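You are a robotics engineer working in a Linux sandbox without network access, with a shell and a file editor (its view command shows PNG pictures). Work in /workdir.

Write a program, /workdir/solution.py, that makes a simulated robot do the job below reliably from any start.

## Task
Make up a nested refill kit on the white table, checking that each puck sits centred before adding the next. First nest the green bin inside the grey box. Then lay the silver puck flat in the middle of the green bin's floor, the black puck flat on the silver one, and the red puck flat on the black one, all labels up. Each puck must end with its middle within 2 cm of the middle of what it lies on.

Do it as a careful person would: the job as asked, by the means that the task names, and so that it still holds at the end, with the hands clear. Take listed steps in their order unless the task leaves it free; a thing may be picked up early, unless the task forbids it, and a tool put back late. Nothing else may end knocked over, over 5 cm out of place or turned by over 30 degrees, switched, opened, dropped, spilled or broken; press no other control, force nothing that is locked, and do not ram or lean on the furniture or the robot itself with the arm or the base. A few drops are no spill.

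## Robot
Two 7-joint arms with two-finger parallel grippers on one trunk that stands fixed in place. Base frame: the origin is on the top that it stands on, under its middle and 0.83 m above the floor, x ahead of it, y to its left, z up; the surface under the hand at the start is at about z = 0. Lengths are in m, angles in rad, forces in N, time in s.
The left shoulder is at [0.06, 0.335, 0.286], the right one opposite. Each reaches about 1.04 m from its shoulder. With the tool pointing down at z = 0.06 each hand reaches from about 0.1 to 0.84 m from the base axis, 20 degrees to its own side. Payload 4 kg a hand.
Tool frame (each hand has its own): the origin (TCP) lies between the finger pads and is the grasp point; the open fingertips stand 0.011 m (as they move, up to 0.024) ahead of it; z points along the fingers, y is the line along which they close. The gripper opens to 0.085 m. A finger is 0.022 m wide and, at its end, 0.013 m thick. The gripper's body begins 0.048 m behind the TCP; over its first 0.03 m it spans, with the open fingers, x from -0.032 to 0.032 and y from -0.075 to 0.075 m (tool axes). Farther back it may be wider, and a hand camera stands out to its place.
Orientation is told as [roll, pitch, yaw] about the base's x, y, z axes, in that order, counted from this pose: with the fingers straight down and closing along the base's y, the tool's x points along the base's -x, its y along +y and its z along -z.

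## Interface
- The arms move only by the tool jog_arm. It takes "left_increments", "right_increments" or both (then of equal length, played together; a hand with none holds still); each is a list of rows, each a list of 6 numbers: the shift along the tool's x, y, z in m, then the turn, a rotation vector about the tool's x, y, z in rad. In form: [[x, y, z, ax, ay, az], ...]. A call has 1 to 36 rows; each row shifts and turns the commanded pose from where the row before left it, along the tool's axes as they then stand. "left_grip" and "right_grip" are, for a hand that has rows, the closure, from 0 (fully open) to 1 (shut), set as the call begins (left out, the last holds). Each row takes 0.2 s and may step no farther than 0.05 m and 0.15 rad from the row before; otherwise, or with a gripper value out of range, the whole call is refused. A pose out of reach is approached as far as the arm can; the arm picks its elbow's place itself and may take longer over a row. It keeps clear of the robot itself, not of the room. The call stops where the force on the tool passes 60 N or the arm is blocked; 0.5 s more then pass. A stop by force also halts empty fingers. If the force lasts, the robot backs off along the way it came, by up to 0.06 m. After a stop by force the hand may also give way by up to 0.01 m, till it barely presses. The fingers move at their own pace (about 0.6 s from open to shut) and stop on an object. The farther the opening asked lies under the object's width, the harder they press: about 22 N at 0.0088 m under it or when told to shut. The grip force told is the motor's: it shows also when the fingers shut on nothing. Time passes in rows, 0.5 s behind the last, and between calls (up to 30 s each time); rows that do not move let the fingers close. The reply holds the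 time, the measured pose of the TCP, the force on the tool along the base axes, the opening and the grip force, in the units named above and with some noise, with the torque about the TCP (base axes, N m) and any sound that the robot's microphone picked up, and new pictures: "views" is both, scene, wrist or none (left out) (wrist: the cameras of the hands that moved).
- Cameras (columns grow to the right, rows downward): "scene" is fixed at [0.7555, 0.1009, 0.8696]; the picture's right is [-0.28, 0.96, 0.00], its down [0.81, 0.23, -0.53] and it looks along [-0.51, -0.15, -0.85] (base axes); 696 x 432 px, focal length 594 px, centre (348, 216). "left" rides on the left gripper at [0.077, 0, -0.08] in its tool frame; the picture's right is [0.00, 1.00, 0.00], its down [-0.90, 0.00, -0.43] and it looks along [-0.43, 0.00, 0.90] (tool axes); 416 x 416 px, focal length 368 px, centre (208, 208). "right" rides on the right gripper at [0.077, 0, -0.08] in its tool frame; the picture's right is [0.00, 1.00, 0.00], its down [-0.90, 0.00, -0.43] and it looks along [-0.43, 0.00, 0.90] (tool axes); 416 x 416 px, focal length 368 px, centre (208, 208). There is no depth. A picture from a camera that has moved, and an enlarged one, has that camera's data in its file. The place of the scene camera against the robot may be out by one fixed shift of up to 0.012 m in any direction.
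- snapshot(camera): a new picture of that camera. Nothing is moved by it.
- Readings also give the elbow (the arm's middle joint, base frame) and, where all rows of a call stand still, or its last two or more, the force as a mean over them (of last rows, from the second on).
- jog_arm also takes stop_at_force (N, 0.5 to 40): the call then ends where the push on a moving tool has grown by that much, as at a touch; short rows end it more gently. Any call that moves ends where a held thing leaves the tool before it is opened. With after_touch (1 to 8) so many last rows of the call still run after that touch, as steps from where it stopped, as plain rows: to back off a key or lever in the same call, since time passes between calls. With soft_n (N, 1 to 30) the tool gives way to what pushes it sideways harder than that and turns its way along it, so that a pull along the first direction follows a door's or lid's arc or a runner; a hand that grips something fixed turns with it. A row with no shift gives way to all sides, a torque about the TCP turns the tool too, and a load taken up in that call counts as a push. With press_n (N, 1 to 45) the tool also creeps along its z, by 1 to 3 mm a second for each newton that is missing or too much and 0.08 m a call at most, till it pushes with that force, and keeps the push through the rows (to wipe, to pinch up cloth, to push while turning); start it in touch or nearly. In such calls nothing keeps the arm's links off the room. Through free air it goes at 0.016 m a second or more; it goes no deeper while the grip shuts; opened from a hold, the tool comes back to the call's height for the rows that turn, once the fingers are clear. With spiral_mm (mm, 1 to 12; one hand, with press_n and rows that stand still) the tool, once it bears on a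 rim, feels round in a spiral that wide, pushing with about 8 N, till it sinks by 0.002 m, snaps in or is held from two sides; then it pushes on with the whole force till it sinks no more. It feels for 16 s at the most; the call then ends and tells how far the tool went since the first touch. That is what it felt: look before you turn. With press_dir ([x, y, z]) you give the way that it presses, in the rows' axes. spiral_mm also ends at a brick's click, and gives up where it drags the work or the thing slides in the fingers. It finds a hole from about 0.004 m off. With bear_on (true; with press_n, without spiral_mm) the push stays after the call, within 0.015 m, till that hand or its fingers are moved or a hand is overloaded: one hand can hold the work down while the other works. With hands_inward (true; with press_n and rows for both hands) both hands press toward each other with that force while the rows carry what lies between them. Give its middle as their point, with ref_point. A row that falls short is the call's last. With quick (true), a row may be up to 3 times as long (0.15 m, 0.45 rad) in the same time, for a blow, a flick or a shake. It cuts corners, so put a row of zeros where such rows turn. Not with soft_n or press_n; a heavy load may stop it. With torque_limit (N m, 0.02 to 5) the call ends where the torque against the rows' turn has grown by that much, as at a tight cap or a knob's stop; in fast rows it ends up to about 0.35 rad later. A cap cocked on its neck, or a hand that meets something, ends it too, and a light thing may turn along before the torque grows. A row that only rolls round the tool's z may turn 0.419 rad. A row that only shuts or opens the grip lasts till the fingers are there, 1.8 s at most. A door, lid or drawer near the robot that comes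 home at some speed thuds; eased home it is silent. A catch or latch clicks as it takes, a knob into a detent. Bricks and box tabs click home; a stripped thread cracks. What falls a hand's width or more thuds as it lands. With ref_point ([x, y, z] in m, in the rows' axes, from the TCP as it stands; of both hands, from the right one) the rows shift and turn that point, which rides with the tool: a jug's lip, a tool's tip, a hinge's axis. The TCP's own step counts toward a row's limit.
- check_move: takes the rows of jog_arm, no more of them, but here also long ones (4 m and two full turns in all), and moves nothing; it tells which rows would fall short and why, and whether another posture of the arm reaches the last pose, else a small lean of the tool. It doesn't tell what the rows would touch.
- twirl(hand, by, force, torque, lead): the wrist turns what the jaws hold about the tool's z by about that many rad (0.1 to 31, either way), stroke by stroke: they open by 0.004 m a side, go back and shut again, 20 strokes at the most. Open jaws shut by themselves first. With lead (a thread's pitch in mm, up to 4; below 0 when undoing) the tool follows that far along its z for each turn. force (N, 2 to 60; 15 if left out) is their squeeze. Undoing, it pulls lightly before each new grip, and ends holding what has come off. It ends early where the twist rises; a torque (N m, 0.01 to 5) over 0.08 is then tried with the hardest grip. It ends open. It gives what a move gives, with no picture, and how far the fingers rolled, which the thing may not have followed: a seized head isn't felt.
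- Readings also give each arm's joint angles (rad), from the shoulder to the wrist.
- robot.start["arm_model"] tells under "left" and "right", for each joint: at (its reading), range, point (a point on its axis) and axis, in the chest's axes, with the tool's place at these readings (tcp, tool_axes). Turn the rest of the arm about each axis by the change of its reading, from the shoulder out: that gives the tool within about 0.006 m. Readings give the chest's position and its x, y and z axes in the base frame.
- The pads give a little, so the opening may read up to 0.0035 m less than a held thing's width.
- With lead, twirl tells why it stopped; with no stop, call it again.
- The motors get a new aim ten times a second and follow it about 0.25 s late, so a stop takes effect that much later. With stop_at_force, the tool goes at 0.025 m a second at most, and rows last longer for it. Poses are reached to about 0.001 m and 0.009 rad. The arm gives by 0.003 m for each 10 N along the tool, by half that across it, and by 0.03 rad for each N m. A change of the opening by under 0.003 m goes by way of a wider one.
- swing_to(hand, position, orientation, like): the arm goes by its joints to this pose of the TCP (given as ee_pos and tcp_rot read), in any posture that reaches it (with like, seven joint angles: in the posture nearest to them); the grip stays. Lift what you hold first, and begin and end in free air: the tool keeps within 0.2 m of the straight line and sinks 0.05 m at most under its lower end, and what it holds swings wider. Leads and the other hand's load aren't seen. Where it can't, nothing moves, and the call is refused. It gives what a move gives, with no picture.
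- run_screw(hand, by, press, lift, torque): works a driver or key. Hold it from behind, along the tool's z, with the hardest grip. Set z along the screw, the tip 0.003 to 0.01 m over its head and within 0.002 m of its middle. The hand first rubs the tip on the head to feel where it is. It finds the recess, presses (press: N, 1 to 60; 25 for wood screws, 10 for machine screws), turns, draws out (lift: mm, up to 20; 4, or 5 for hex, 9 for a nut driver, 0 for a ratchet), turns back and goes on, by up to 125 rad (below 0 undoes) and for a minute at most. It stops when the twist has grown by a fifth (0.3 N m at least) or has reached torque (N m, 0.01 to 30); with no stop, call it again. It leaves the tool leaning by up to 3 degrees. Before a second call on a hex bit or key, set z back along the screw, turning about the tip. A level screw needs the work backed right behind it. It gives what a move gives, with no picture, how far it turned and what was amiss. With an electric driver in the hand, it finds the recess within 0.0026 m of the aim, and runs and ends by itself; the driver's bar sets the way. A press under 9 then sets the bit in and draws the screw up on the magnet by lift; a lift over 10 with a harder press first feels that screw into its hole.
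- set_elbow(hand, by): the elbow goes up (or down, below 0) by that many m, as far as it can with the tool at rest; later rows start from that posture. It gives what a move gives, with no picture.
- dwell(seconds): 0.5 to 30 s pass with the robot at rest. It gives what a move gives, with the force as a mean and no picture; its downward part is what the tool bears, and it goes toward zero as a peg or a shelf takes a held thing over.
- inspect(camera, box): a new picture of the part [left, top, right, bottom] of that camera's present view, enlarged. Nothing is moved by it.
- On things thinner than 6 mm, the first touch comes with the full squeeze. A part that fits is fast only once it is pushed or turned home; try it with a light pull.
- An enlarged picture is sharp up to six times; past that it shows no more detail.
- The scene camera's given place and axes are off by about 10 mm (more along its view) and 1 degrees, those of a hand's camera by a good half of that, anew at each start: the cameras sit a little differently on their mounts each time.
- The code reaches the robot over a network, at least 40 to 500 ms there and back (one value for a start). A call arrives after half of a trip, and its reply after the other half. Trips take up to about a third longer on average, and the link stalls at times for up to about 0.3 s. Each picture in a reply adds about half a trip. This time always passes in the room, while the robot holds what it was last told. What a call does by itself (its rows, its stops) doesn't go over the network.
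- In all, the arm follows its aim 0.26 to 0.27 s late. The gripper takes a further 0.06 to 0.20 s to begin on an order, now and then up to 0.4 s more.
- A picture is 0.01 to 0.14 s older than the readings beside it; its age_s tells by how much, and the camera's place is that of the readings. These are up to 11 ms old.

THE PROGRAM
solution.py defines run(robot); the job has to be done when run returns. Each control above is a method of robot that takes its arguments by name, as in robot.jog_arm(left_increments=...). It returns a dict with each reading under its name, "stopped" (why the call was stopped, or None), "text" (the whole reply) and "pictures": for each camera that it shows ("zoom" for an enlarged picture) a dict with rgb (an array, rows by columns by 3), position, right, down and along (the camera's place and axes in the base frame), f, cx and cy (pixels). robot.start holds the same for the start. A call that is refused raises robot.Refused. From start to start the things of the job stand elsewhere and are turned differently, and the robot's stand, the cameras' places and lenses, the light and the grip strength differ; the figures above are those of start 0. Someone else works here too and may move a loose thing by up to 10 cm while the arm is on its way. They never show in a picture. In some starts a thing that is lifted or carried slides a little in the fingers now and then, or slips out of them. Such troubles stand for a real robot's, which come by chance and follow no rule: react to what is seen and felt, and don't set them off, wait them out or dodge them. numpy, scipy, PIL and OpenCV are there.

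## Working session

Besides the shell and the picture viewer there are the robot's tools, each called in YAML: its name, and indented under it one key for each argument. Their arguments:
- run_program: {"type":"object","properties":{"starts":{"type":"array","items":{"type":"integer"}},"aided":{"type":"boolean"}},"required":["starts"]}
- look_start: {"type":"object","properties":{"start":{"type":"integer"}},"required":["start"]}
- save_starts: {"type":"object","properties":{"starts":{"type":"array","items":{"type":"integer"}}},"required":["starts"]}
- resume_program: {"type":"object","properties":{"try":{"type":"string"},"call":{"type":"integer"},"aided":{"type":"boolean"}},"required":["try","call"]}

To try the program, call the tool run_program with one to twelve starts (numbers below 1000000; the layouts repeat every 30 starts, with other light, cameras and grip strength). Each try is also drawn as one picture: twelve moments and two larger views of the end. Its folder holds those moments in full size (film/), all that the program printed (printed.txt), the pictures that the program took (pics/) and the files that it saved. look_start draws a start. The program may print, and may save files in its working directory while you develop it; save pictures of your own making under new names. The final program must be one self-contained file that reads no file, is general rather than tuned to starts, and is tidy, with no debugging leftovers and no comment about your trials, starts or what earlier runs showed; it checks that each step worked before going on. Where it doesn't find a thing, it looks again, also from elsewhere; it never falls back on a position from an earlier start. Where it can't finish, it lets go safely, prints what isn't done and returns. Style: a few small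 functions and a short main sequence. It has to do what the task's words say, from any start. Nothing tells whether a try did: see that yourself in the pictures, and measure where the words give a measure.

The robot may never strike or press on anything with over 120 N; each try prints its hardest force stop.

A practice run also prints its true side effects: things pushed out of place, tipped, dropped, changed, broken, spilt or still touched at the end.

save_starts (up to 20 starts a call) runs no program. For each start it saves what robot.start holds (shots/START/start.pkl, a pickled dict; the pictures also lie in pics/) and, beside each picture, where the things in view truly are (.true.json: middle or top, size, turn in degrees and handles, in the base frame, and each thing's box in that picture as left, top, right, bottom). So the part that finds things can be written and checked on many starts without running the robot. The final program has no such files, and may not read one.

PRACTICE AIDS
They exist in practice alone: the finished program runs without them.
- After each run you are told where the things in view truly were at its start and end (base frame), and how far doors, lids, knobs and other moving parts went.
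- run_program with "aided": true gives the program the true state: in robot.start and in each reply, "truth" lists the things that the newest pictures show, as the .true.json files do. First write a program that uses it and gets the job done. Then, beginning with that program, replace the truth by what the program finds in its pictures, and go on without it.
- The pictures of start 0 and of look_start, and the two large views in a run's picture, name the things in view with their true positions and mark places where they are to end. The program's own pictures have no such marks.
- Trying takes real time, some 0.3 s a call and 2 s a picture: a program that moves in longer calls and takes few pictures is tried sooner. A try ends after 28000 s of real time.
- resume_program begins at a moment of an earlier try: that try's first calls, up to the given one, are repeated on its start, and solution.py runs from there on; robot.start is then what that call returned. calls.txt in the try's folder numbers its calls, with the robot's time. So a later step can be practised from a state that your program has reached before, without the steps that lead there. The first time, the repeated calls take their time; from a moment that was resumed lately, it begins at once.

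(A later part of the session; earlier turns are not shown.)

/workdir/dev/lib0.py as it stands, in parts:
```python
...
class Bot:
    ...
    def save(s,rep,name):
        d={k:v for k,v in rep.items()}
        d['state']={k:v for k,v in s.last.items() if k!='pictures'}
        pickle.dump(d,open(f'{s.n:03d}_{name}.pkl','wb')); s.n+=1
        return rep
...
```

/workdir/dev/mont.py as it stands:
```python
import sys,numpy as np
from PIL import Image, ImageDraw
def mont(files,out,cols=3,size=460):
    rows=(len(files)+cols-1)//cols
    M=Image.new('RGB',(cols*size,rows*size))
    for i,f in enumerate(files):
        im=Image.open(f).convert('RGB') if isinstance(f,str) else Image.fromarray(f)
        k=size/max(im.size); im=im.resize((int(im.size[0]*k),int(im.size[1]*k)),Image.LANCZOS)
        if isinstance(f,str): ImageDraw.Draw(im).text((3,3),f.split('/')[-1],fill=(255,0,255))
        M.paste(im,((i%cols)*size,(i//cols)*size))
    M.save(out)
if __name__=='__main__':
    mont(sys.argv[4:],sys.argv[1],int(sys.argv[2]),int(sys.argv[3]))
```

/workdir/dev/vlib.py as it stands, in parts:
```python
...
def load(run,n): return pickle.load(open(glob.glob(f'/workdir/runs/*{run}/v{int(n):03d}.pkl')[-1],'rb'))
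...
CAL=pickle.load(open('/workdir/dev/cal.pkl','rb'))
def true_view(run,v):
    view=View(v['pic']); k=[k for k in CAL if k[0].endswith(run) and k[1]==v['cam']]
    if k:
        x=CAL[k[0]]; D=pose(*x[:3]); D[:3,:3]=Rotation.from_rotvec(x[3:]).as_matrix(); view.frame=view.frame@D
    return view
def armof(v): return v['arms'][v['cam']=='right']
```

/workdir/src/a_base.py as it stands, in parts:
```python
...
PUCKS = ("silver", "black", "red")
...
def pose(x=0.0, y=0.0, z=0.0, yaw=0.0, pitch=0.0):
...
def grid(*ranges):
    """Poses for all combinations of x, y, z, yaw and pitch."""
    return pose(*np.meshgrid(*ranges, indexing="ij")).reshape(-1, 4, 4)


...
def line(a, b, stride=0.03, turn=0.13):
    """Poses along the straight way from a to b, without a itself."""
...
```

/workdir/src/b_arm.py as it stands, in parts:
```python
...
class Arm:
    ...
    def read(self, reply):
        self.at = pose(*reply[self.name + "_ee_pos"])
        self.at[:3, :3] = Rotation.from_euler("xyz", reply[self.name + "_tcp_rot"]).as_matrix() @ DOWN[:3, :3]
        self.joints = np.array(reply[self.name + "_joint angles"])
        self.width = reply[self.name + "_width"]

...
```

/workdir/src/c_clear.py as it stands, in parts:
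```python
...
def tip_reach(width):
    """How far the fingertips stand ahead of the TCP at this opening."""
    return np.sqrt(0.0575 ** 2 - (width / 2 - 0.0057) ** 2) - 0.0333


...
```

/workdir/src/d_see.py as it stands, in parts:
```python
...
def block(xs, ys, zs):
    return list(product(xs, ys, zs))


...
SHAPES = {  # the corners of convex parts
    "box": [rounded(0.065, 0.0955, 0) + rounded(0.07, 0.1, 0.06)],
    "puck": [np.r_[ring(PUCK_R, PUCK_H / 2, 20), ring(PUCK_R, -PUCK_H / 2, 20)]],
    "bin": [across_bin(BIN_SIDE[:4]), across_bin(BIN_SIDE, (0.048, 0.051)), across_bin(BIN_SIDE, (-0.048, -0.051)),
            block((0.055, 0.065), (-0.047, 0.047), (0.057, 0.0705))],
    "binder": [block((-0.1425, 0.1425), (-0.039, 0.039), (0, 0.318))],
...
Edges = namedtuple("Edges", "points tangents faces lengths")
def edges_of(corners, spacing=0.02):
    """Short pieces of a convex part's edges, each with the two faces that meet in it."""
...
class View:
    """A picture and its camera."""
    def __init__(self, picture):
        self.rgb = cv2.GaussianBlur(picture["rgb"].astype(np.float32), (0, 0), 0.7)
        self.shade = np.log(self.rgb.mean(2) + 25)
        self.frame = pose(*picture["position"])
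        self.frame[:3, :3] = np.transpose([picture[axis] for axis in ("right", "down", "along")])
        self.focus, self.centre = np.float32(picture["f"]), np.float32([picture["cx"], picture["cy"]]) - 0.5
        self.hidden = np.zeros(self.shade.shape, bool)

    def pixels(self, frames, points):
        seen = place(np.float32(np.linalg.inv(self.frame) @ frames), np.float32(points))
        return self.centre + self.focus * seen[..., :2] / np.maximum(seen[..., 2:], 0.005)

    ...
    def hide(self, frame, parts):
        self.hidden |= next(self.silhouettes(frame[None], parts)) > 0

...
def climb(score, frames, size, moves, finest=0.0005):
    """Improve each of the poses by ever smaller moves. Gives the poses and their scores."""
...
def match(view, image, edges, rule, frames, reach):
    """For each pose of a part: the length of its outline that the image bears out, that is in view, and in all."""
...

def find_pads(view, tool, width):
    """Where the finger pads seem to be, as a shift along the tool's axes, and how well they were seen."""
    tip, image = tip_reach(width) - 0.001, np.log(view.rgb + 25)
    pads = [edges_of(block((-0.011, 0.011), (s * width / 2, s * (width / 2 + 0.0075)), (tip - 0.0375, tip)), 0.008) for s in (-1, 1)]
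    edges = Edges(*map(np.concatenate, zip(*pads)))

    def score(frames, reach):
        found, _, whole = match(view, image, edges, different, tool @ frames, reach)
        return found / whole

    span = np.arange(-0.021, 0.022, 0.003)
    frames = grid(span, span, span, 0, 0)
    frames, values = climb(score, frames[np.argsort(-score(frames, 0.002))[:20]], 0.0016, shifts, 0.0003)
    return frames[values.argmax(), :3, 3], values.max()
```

View /workdir/dev/m.png

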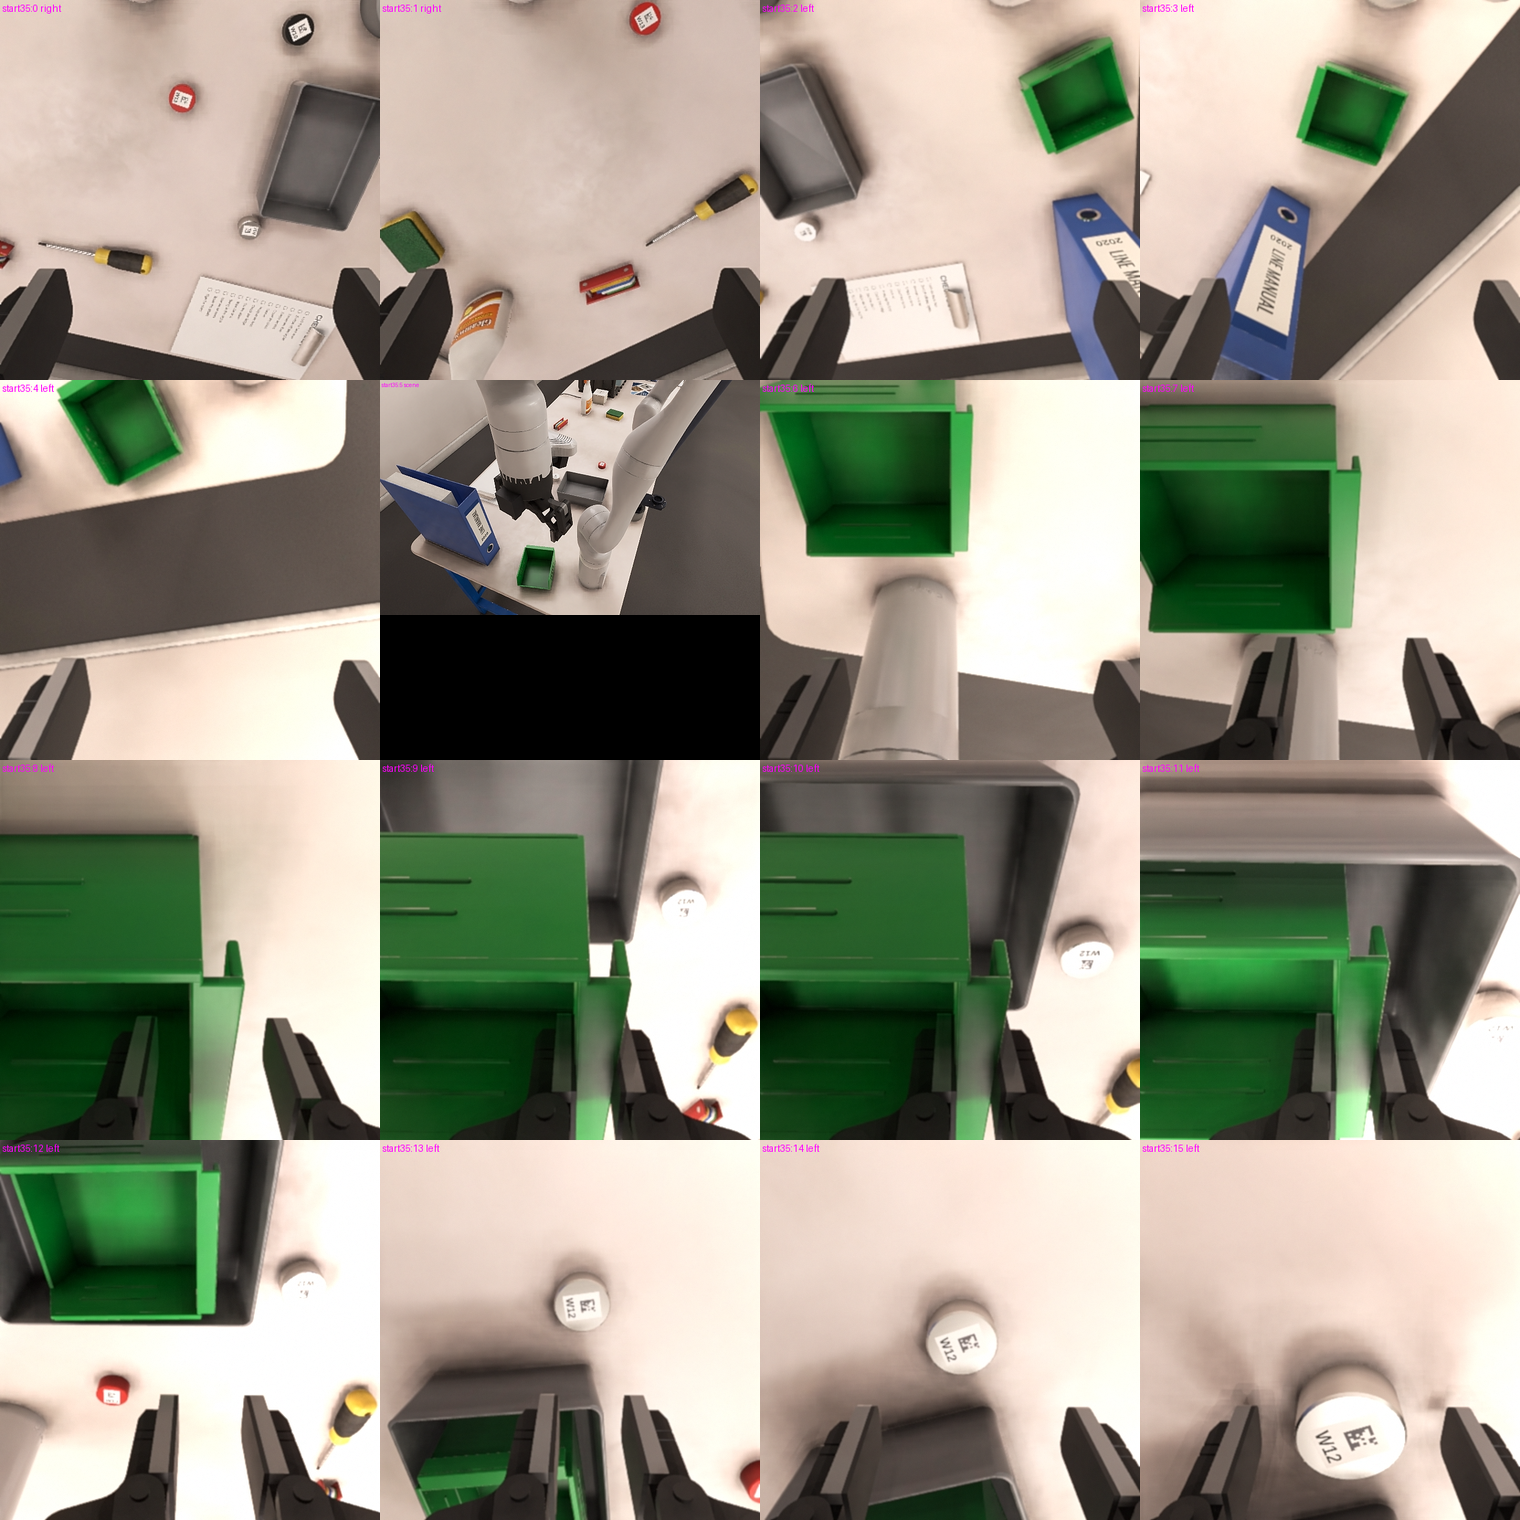

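```bash
cd /workdir; export OMP_NUM_THREADS=1 OPENBLAS_NUM_THREADS=1; cat > dev/t5.py <<'E'
exec(open('/workdir/dev/vlib.py').read())
ims=[]
for run,n in (('start42',2),('start42',7),('start42',8),('start42',12),('start35',7),('start41',7)):
    v=load(run,n); T,_,w=armof(v); k=2
    im=cv2.resize(v['pic']['rgb'],None,fx=k,fy=k,interpolation=cv2.INTER_CUBIC); im=np.uint8(255*(im/255.)**0.6)
    tip=tip_reach(w)-0.001; s_,q=find_pads(View(v['pic']),T,w); print(run,n,v['cam'],w,tip,s_,q,v['pic']['f'])
    for view,TT,col in ((true_view(run,v),T,(255,0,0)),(View(v['pic']),T@pose(*s_),(0,255,255))):
      for s in (-1,1):
        P=np.array(block((-.011,.011),(s*w/2,s*(w/2+.0075)),(tip,tip-.0375)))
        for i in range(8):
            for j in range(i):
                if (P[i]!=P[j]).sum()==1:
                    a,b=(view.pixels(TT,P[[i,j]])+.5)*k-.5; cv2.line(im,tuple(np.int32(a*16)),tuple(np.int32(b*16)),col,1,cv2.LINE_AA,4)
    ims.append(im[220*k:])
from PIL import Image
Image.fromarray(np.concatenate([np.concatenate(ims[:3]),np.concatenate(ims[3:])],1)).save('/workdir/dev/m.png')
for k,x in CAL.items(): print(k,np.round(x[:3]*1000,1),np.round(np.degrees(x[3:]),2))
E
python dev/t5.py
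```

```text
start42 2 left 0.0853 0.009756185717785422 [ 0.0214 -0.0048  0.021 ] 0.3069957494735718 367.9
start42 7 left 0.0403 0.021354716781239666 [ 0.018  -0.0052 -0.015 ] 0.357369989156723 367.9
start42 8 left 0.0403 0.021354716781239666 [-0.0084 -0.004  -0.0072] 0.47502097487449646 367.9
start42 12 left 0.0241 0.0228482939377896 [0.023  0.0196 0.0038] 0.521631121635437 367.9
start35 7 left 0.0398 0.021419027270762718 [-0.007   0.0078 -0.0034] 0.7294702529907227 367.9
start41 7 left 0.0402 0.02136767464157273 [-0.0038  0.0036  0.0126] 0.8028172254562378 367.9
('008_start0', 'right') [ 4.6  0.8 16.1] [ 0.23 -0.28  0.27]
('008_start1', 'left') [-2.9 -6.7  1.2] [ 0.15 -0.03  0.08]
('008_start1', 'right') [ 4.2 -0.1 13.7] [ 0.08 -0.06  0.47]
('008_start26', 'right') [-7.1  2.2 -1.2] [ 0.11  0.29 -0.09]
('009_start32', 'left') [ 0.4 -5.7 -9.6] [-0.12  0.3  -0.08]
('009_start33', 'right') [-7.8 -4.3 -4.9] [-0.19 -0.48  0.05]
('009_start35', 'left') [-7.6 -8.2 -0.3] [-0.47 -0.12  0.07]
('009_start35', 'right') [-2.7  0.8  9.4] [ 0.74 -0.09 -0.16]
('009_start37', 'left') [-0.6 -7.   1.3] [0.19 0.63 0.06]
('009_start37', 'right') [-11.4  -2.4   4.7] [-0.7   0.23  0.07]
('009_start38', 'left') [ 0.8 -1.3  1.9] [-0.58 -0.05  0.06]
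('009_start41', 'left') [-3.1  3.1 -8.9] [0.18 0.23 0.94]
('009_start42', 'left') [-1.6 -2.3 16.4] [1.02 0.84 0.74]
('009_start42', 'right') [ 2.5  0.2 14.4] [0.54 0.43 0.22]
('009_start47', 'left') [0.1 2.4 0.4] [-0.08 -0.1   0.08]
('009_start47', 'right') [-6.7 -2.7 -0.2] [-0.08  0.55  0.29]
('009_start48', 'right') [-3.5  1.7  9.6] [ 0.12  0.63 -0.16]
('009_start54', 'left') [ -1.5  -1.4 -11.1] [-0.31 -0.1   0.46]
```

View /workdir/dev/m.png

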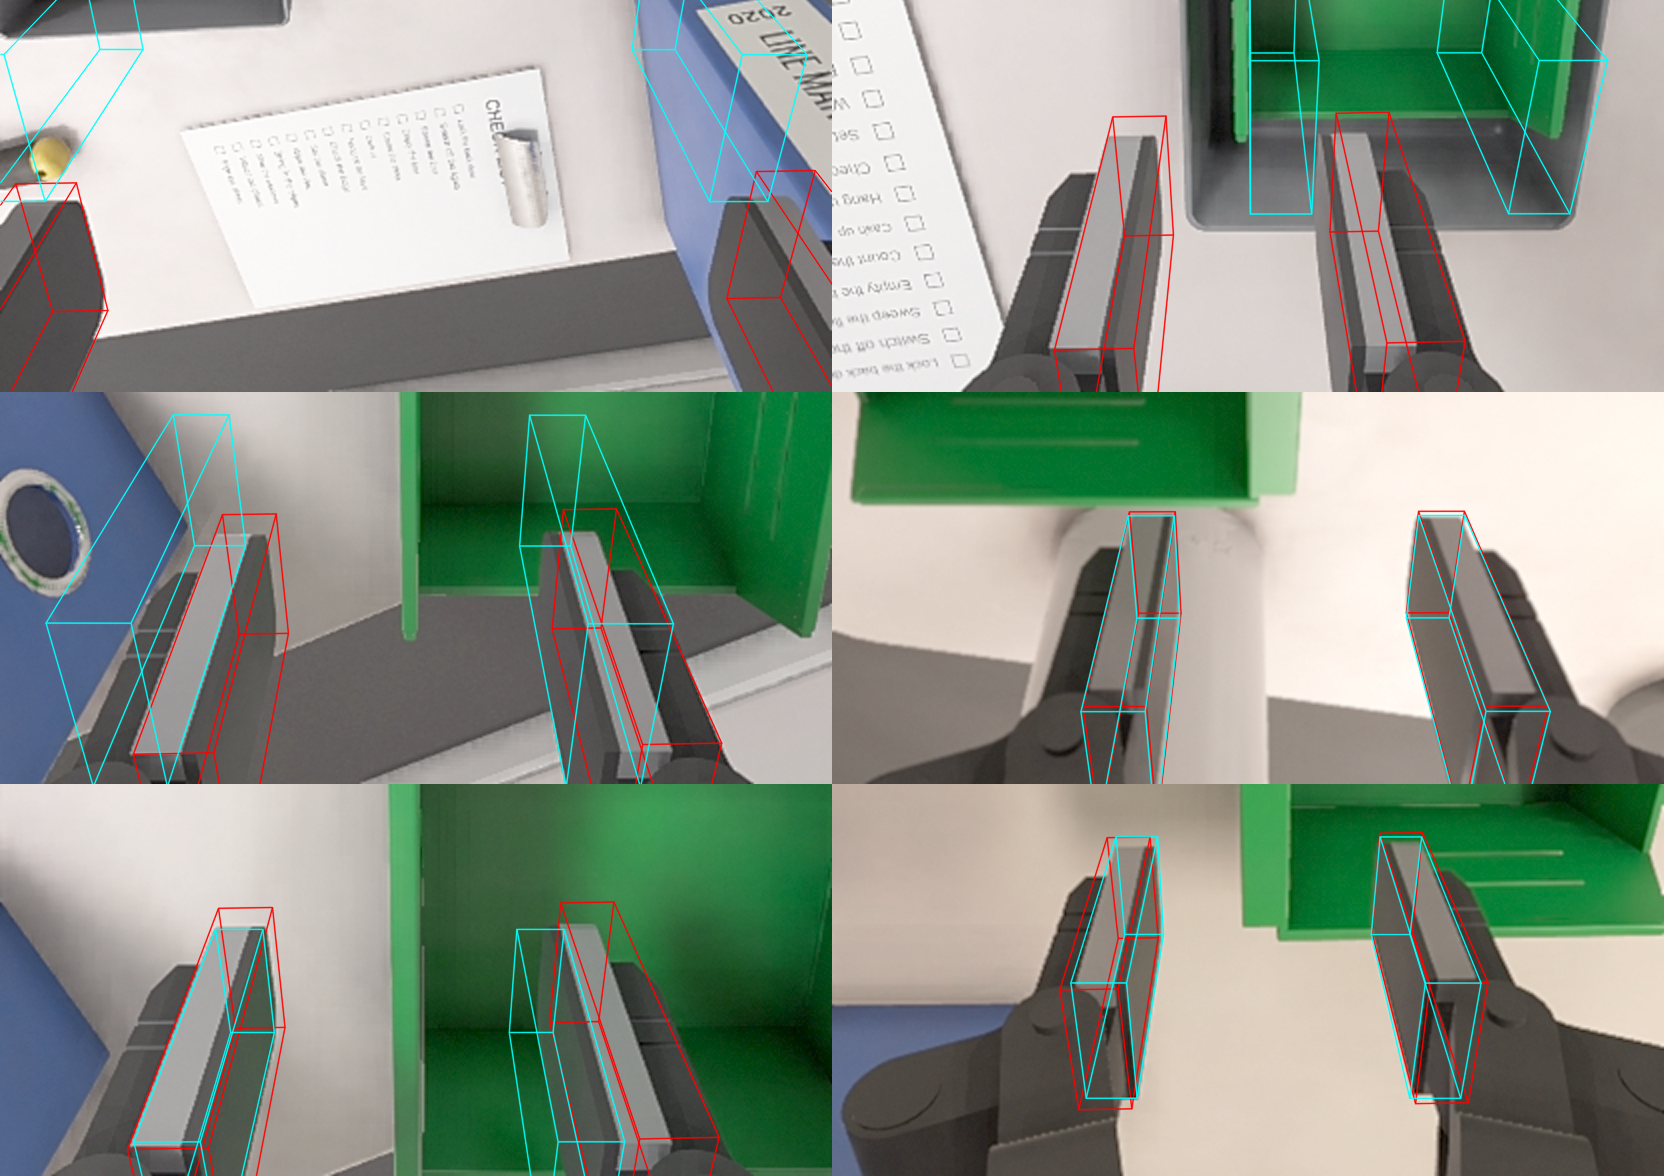

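```bash
cd /workdir; export OMP_NUM_THREADS=1 OPENBLAS_NUM_THREADS=1; cat > dev/t4.py <<'E'
exec(open('/workdir/dev/vlib.py').read())
from multiprocessing import Pool
def scorer(view,tool,width,L):
    tip, image = tip_reach(width) - 0.001, np.log(view.rgb + 25)
    pads = [edges_of(block((-0.011, 0.011), (s * width / 2, s * (width / 2 + 0.0075)), (tip - 0.0375, tip)), 0.005) for s in (-1, 1)]
    edges = Edges(*map(np.concatenate, zip(*pads)))
    keep=edges.points[:,2]>tip-L
    edges=Edges(*(c[keep] for c in edges))
    def score(frames, reach):
        found, vis, whole = match(view, image, edges, different, tool @ frames, reach)
        return found / whole
    return score
def job(key):
    run,cam=key; x=CAL[key]; out=[]
    eq=x[:3]+np.cross(x[3:],[0,0.03,0.125])
    for LL in (0.02,0.04):
      L=[]; S=[]; votes=0
      span = np.arange(-0.021, 0.022, 0.003); G=grid(span,span,span,0,0)
      for f in sorted(glob.glob(f'/workdir/runs/{run}/v*.pkl')):
        v=pickle.load(open(f,'rb'))
        if v['cam']!=cam or v['held']: continue
        view=View(v['pic']); T,_,w=armof(v); t=time.time()
        if w>0.07: continue
        S.append(scorer(view,T,w,LL)); votes=votes+S[-1](G,0.0015)
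        F,val=climb(lambda F,r: np.mean([s(F,r) for s in S],0),G[np.argsort(-votes)[:20]],0.0016,shifts,0.0003)
        s,q=F[val.argmax(),:3,3],val.max()
        L.append((f[-7:-4],w,q,-view.frame[:3,:3].T@T[:3,:3]@s*1000,time.time()-t))
        if len(L)>=4: break
      out.append(' | '.join(f'w{w*1000:.0f} q{q:.2f} '+' '.join('%.1f'%a for a in s-eq*1000) for n,w,q,s,_ in L))
    return f'{run} {cam} t={L[-1][-1] if L else 0:.2f}\n   '+'\n   '.join(out)
with Pool(2) as p:
    for r in p.imap(job,list(CAL)): print(r)
E
python dev/t4.py
```

```text
008_start0 right t=1.25
   w40 q0.97 -0.7 -4.2 0.3 | w40 q0.96 -0.6 -4.0 0.4 | w40 q0.93 -0.7 -3.5 -0.0 | w40 q0.92 -0.7 -3.6 -0.0
   w40 q0.70 -0.7 -3.5 -1.1 | w40 q0.70 -0.6 -3.4 -1.3 | w40 q0.66 -0.7 -3.3 -0.6 | w40 q0.66 -0.7 -3.1 -0.9
008_start1 left t=1.16
   w66 q0.70 0.2 -0.6 0.7 | w66 q0.70 0.2 -0.4 1.2 | w45 q0.75 0.2 -0.6 0.7 | w45 q0.78 0.2 -0.7 1.0
   w66 q0.47 0.2 -0.5 0.5 | w66 q0.47 0.2 0.1 0.1 | w45 q0.49 0.4 0.1 0.3 | w45 q0.52 -0.0 -0.1 0.2
008_start1 right t=1.70
   w40 q0.97 -2.0 -0.6 0.5 | w40 q0.87 -2.2 -1.2 0.4 | w24 q0.86 -2.2 -1.2 0.4 | w24 q0.87 -2.0 -1.6 -0.6
   w40 q0.69 -2.0 -0.2 -0.2 | w40 q0.60 -2.2 -0.2 -0.2 | w24 q0.60 -2.2 -0.7 -1.1 | w24 q0.62 -2.2 -1.0 -0.8
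008_start26 right t=1.38
   w66 q0.96 0.4 -1.7 0.6 | w66 q0.94 0.0 -1.7 -0.0 | w66 q0.93 0.0 -1.8 0.2 | w45 q0.90 0.4 -1.8 0.2
   w66 q0.76 0.4 -0.5 -1.5 | w66 q0.74 0.2 -0.5 -1.6 | w66 q0.73 0.2 -0.6 -2.2 | w45 q0.72 0.4 -0.9 -1.2
009_start32 left t=1.51
   w40 q0.91 0.1 -0.7 5.9 | w40 q0.90 0.1 -0.7 5.9 | w24 q0.92 0.1 -0.6 5.7 | w24 q0.86 0.1 -0.6 5.7
   w40 q0.70 0.1 0.2 4.5 | w40 q0.69 0.1 -0.3 5.6 | w24 q0.71 0.1 0.3 3.3 | w24 q0.68 0.1 0.3 3.3
009_start33 right t=1.39
   w66 q0.96 0.5 -0.9 2.4 | w66 q0.92 0.4 -0.9 2.5 | w46 q0.93 0.5 -0.7 2.1 | w46 q0.84 0.3 -0.7 2.1
   w66 q0.71 0.7 -0.7 2.5 | w66 q0.67 0.4 -0.7 2.5 | w46 q0.69 0.5 -0.3 1.2 | w46 q0.64 0.5 -0.5 1.1
009_start35 left t=1.58
   w40 q0.97 0.1 -0.8 0.7 | w40 q0.96 0.1 -0.5 -0.4 | w24 q0.95 0.1 -0.5 -0.4 | w24 q0.93 0.1 -0.5 -0.4
   w40 q0.70 0.1 0.2 -1.9 | w40 q0.69 0.1 -0.3 -0.3 | w24 q0.70 0.1 -0.5 -0.4 | w24 q0.68 0.1 -0.4 -1.1
009_start35 right t=0.93
   w66 q0.82 -1.0 -1.0 -1.7 | w66 q0.71 -1.4 -1.4 -2.7 | w45 q0.76 -1.2 -1.8 -2.4 | w44 q0.75 -1.4 -1.6 -2.4
   w66 q0.54 -0.6 -1.2 -1.3 | w66 q0.48 -1.0 -0.4 -2.5 | w45 q0.51 -1.0 -1.5 -2.5 | w44 q0.52 -1.4 -1.5 -2.1
009_start37 left t=1.01
   w66 q0.84 -0.3 -1.4 1.7 | w66 q0.77 -0.3 -1.5 1.9 | w45 q0.79 -0.3 -1.5 1.9 | w45 q0.78 -0.1 -1.5 1.5
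   w66 q0.51 -0.5 -1.1 1.0 | w66 q0.47 -0.3 -1.3 2.0 | w45 q0.51 -0.3 -1.5 1.9 | w45 q0.53 -0.3 -1.6 1.7
009_start37 right t=1.33
   w40 q0.92 -0.9 0.9 1.2 | w40 q0.93 -0.7 0.5 1.9 | w24 q0.74 -0.3 0.6 2.2 | w24 q0.77 0.1 0.4 1.6
   w40 q0.76 -0.9 1.5 0.8 | w40 q0.75 -0.7 0.6 0.8 | w24 q0.63 -0.9 1.3 -0.3 | w24 q0.62 -0.1 0.8 0.3
009_start38 left t=1.03
   w66 q0.86 0.4 -1.0 1.0 | w66 q0.82 0.4 -1.0 0.6 | w45 q0.83 0.2 -0.9 0.4 | w45 q0.83 0.4 -0.9 0.4
   w66 q0.62 0.4 -1.1 1.2 | w66 q0.63 0.4 -0.1 -0.5 | w45 q0.63 0.2 -0.3 -0.4 | w45 q0.61 0.4 -0.1 -1.0
009_start41 left t=1.02
   w40 q0.94 -0.3 -1.9 -2.1 | w40 q0.91 -0.3 -2.0 -1.9 | w24 q0.94 -0.7 -2.0 -3.9 | w24 q0.95 -0.7 -2.0 -3.9
   w40 q0.76 -0.7 -0.7 -4.2 | w40 q0.74 -0.5 -0.6 -4.4 | w24 q0.74 -0.7 -1.3 -3.8 | w24 q0.74 -0.7 -0.9 -4.3
009_start42 left t=1.46
   w40 q0.56 20.3 10.8 -12.4 | w40 q0.75 1.5 -2.9 -2.8 | w24 q0.76 1.7 -3.2 -2.2 | w24 q0.76 1.7 -3.2 -2.9
   w40 q0.37 2.3 1.0 -4.6 | w40 q0.50 1.5 -2.8 -2.9 | w24 q0.51 1.7 -3.2 -3.6 | w24 q0.51 1.7 -3.2 -3.5
009_start42 right t=0.79
   w66 q0.85 0.6 -1.4 -0.8 | w66 q0.81 0.6 -1.8 -1.0 | w45 q0.84 0.6 -1.8 -1.0
   w66 q0.47 0.8 -1.3 -1.4 | w66 q0.45 0.8 -1.3 -1.4 | w45 q0.51 0.4 -1.7 -0.3
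009_start47 left t=0.81
   w66 q0.97 -0.8 -0.8 -4.6 | w66 q0.94 -1.0 -0.8 -5.1 | w66 q0.92 -1.0 -0.8 -5.1 | w66 q0.90 -1.0 -0.8 -5.1
   w66 q0.73 -0.8 -0.6 -5.4 | w66 q0.74 -1.0 -0.0 -6.7 | w66 q0.72 -1.0 0.1 -6.4 | w66 q0.71 -1.0 -0.0 -6.7
009_start47 right t=1.16
   w40 q0.94 0.6 -0.3 1.1 | w40 q0.93 0.6 -0.1 0.8 | w23 q0.85 0.4 -0.8 2.0 | w23 q0.86 0.6 -0.7 1.9
   w40 q0.76 0.4 0.7 -0.1 | w40 q0.74 0.4 0.6 0.2 | w23 q0.70 0.4 0.6 0.2 | w23 q0.68 0.4 0.5 0.2
009_start48 right t=1.35
   w41 q0.97 -0.2 -2.3 3.2 | w41 q0.88 -0.0 -2.3 3.0 | w24 q0.84 0.2 -2.3 2.4 | w24 q0.83 0.4 -2.2 3.1
   w41 q0.70 -0.2 -2.1 2.4 | w41 q0.64 -0.0 -2.3 2.4 | w24 q0.60 0.2 -1.4 1.9 | w24 q0.60 0.4 -2.2 2.6
009_start54 left t=1.41
   w40 q0.90 -0.7 -2.0 -1.4 | w40 q0.90 -1.0 -2.0 -0.7 | w24 q0.86 -0.7 -2.1 -2.1 | w24 q0.88 -0.7 -2.3 -1.7
   w40 q0.71 -0.7 -0.9 -1.9 | w40 q0.70 -1.0 -1.1 -1.6 | w24 q0.66 -0.7 -2.0 -2.4 | w24 q0.68 -0.7 -1.7 -2.5
```

```bash
cd /workdir; export OMP_NUM_THREADS=1 OPENBLAS_NUM_THREADS=1; python - <<'E'
import re
s=open('src/d_see.py').read()
i=s.index('def find_pads')
s=s[:i]+'''def finger_parts(width):
    """Convex parts that cover the fingers with some margin."""
    tip, half = tip_reach(width), width / 2
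    return [block((-x, x), (s * inner, s * outer), (tip - front, tip - back)) for s in (-1, 1) for x, inner, outer, front, back in (
        (0.0125, half - 0.0015, half + 0.009, -0.001, 0.04), (0.01, half, half + 0.016, 0.008, 0.04),
        (0.015, half - 0.0015, half + 0.05, 0.036, 0.06), (0.021, 0, half + 0.01, 0.05, 0.06))]


def pad_edges(width):
    tip = tip_reach(width) - 0.0015
    pads = [edges_of(block((-0.011, 0.011), (s * width / 2, s * (width / 2 + 0.0075)), (tip - 0.037, tip)), 0.005) for s in (-1, 1)]
    edges = Edges(*map(np.concatenate, zip(*pads)))
    return Edges(*(column[edges.points[:, 2] > tip - 0.02] for column in edges))


def camera_shift(sightings):
    """How far a hand's camera sits off its told place, along the tool's axes, by where its pictures show the pads."""
    def score(frames, reach):
        fits = [match(view, view.colour, pads, different, tool @ frames, reach) for view, tool, pads in sightings]
        return np.mean([found / whole for found, _, whole in fits], 0)

    frames = grid(*[np.arange(-0.021, 0.022, 0.003)] * 3, 0, 0)
    frames, values = climb(score, frames[np.argsort(-score(frames, 0.0015))[:20]], 0.0016, shifts, 0.0003)
    return -frames[values.argmax(), :3, 3] * (values.max() > 0.6)
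'''
s=s.replace("self.shade = np.log(self.rgb.mean(2) + 25)","self.colour, self.shade = np.log(self.rgb + 25), np.log(self.rgb.mean(2) + 25)")
open('src/d_see.py','w').write(s)
E
cat > dev/calpads.py <<'E'
exec(open('/workdir/dev/vlib.py').read())
from multiprocessing import Pool
def job(key):
    run,cam=key; S=[]
    for f in sorted(glob.glob(f'/workdir/runs/{run}/v*.pkl')):
        v=pickle.load(open(f,'rb'))
        if v['cam']!=cam or v['held']: continue
        T,_,w=armof(v)
        if w<0.07: S.append((View(v['pic']),T,pad_edges(w)))
        if len(S)>=3: break
    return camera_shift(S) if S else None
keys=[(d.split('/')[-1],c) for d in sorted(glob.glob('/workdir/runs/00[89]_*')) for c in ('left','right')]
with Pool(2) as p: out=dict(zip(keys,p.map(job,keys)))
pickle.dump(out,open('/workdir/dev/pads.pkl','wb'))
for k,v in out.items(): print(k,None if v is None else np.round(v*1000,1))
E
python dev/calpads.py
cat >> dev/vlib.py <<'E'
PADS=pickle.load(open('/workdir/dev/pads.pkl','rb')) if os.path.exists('/workdir/dev/pads.pkl') else {}
def pad_view(run,v):
    view=View(v['pic'])
    if v['cam']!='scene':
        T,_,w=armof(v); s=[x for k,x in PADS.items() if k[0].endswith(run) and k[1]==v['cam']][0]
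        if s is not None: view.frame[:3,3]+=T[:3,:3]@s
        view.hide(T,finger_parts(w))
        if v['held']:
            view.hide(T@np.linalg.inv(v['grasp']),[np.array(p)*1.1 for p in SHAPES['puck']] if v['held'] in PUCKS else SHAPES['bin'])
    return view
RUNS=[d.split('/')[-1] for d in sorted(glob.glob('/workdir/runs/00[89]_*'))]
def views(run): return [(int(f[-7:-4]),pickle.load(open(f,'rb'))) for f in sorted(glob.glob(f'/workdir/runs/{run}/v*.pkl'))]
E
cat > dev/t5.py <<'E'
exec(open('/workdir/dev/vlib.py').read())
ims=[]
for run,n in (('start42',2),('start42',7),('start42',12),('start41',7),('start35',9),('start35',15),('start35',16),('start35',17),('start35',18),('start35',19),('start41',17),('start41',16)):
    v=load(run,n); view=pad_view(run,v); im=np.uint8(255*(v['pic']['rgb']/255.)**0.6)
    m=np.uint8(view.hidden); im[(m>0)&(cv2.erode(m,np.ones((3,3)))==0)]=(255,0,255); ims.append(im)
mont(ims,'/workdir/dev/m.png',4,380)
E
python dev/t5.py
```

```text
('008_start0', 'left') [ 2.6 -0.4 -4.8]
('008_start0', 'right') [-4.   3.2 15.2]
('008_start1', 'left') [ 5.8 -2.8  4.8]
('008_start1', 'right') [-4.8  1.6 13. ]
('008_start26', 'left') [8.2 6.  5. ]
('008_start26', 'right') [ 0.2 -6.4 -1.6]
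('009_start32', 'left') [ 7.2  1.2 -1.6]
('009_start32', 'right') None
('009_start33', 'left') [ 1.8  3.  -6.8]
('009_start33', 'right') [ 5.4 -8.4 -1. ]
('009_start35', 'left') [ 7.4 -7.8  2. ]
('009_start35', 'right') [-0.8 -4.   7. ]
('009_start37', 'left') [6.6 0.4 6.4]
('009_start37', 'right') [ -1.6 -12.    4.6]
('009_start38', 'left') [0.  0.8 1.8]
('009_start38', 'right') [-0.2  1.6  1.8]
('009_start41', 'left') [  4.8  -3.8 -12.4]
('009_start41', 'right') None
('009_start42', 'left') [ 1.2  1.6 14.6]
('009_start42', 'right') [-3.6  4.  13.2]
('009_start47', 'left') [ 0.4 -1.2 -5.6]
('009_start47', 'right') [ 2.2 -5.2  2.4]
('009_start48', 'left') None
('009_start48', 'right') [-4.4 -1.8 10.6]
('009_start54', 'left') [  8.4  -2.6 -11.2]
('009_start54', 'right') None
```

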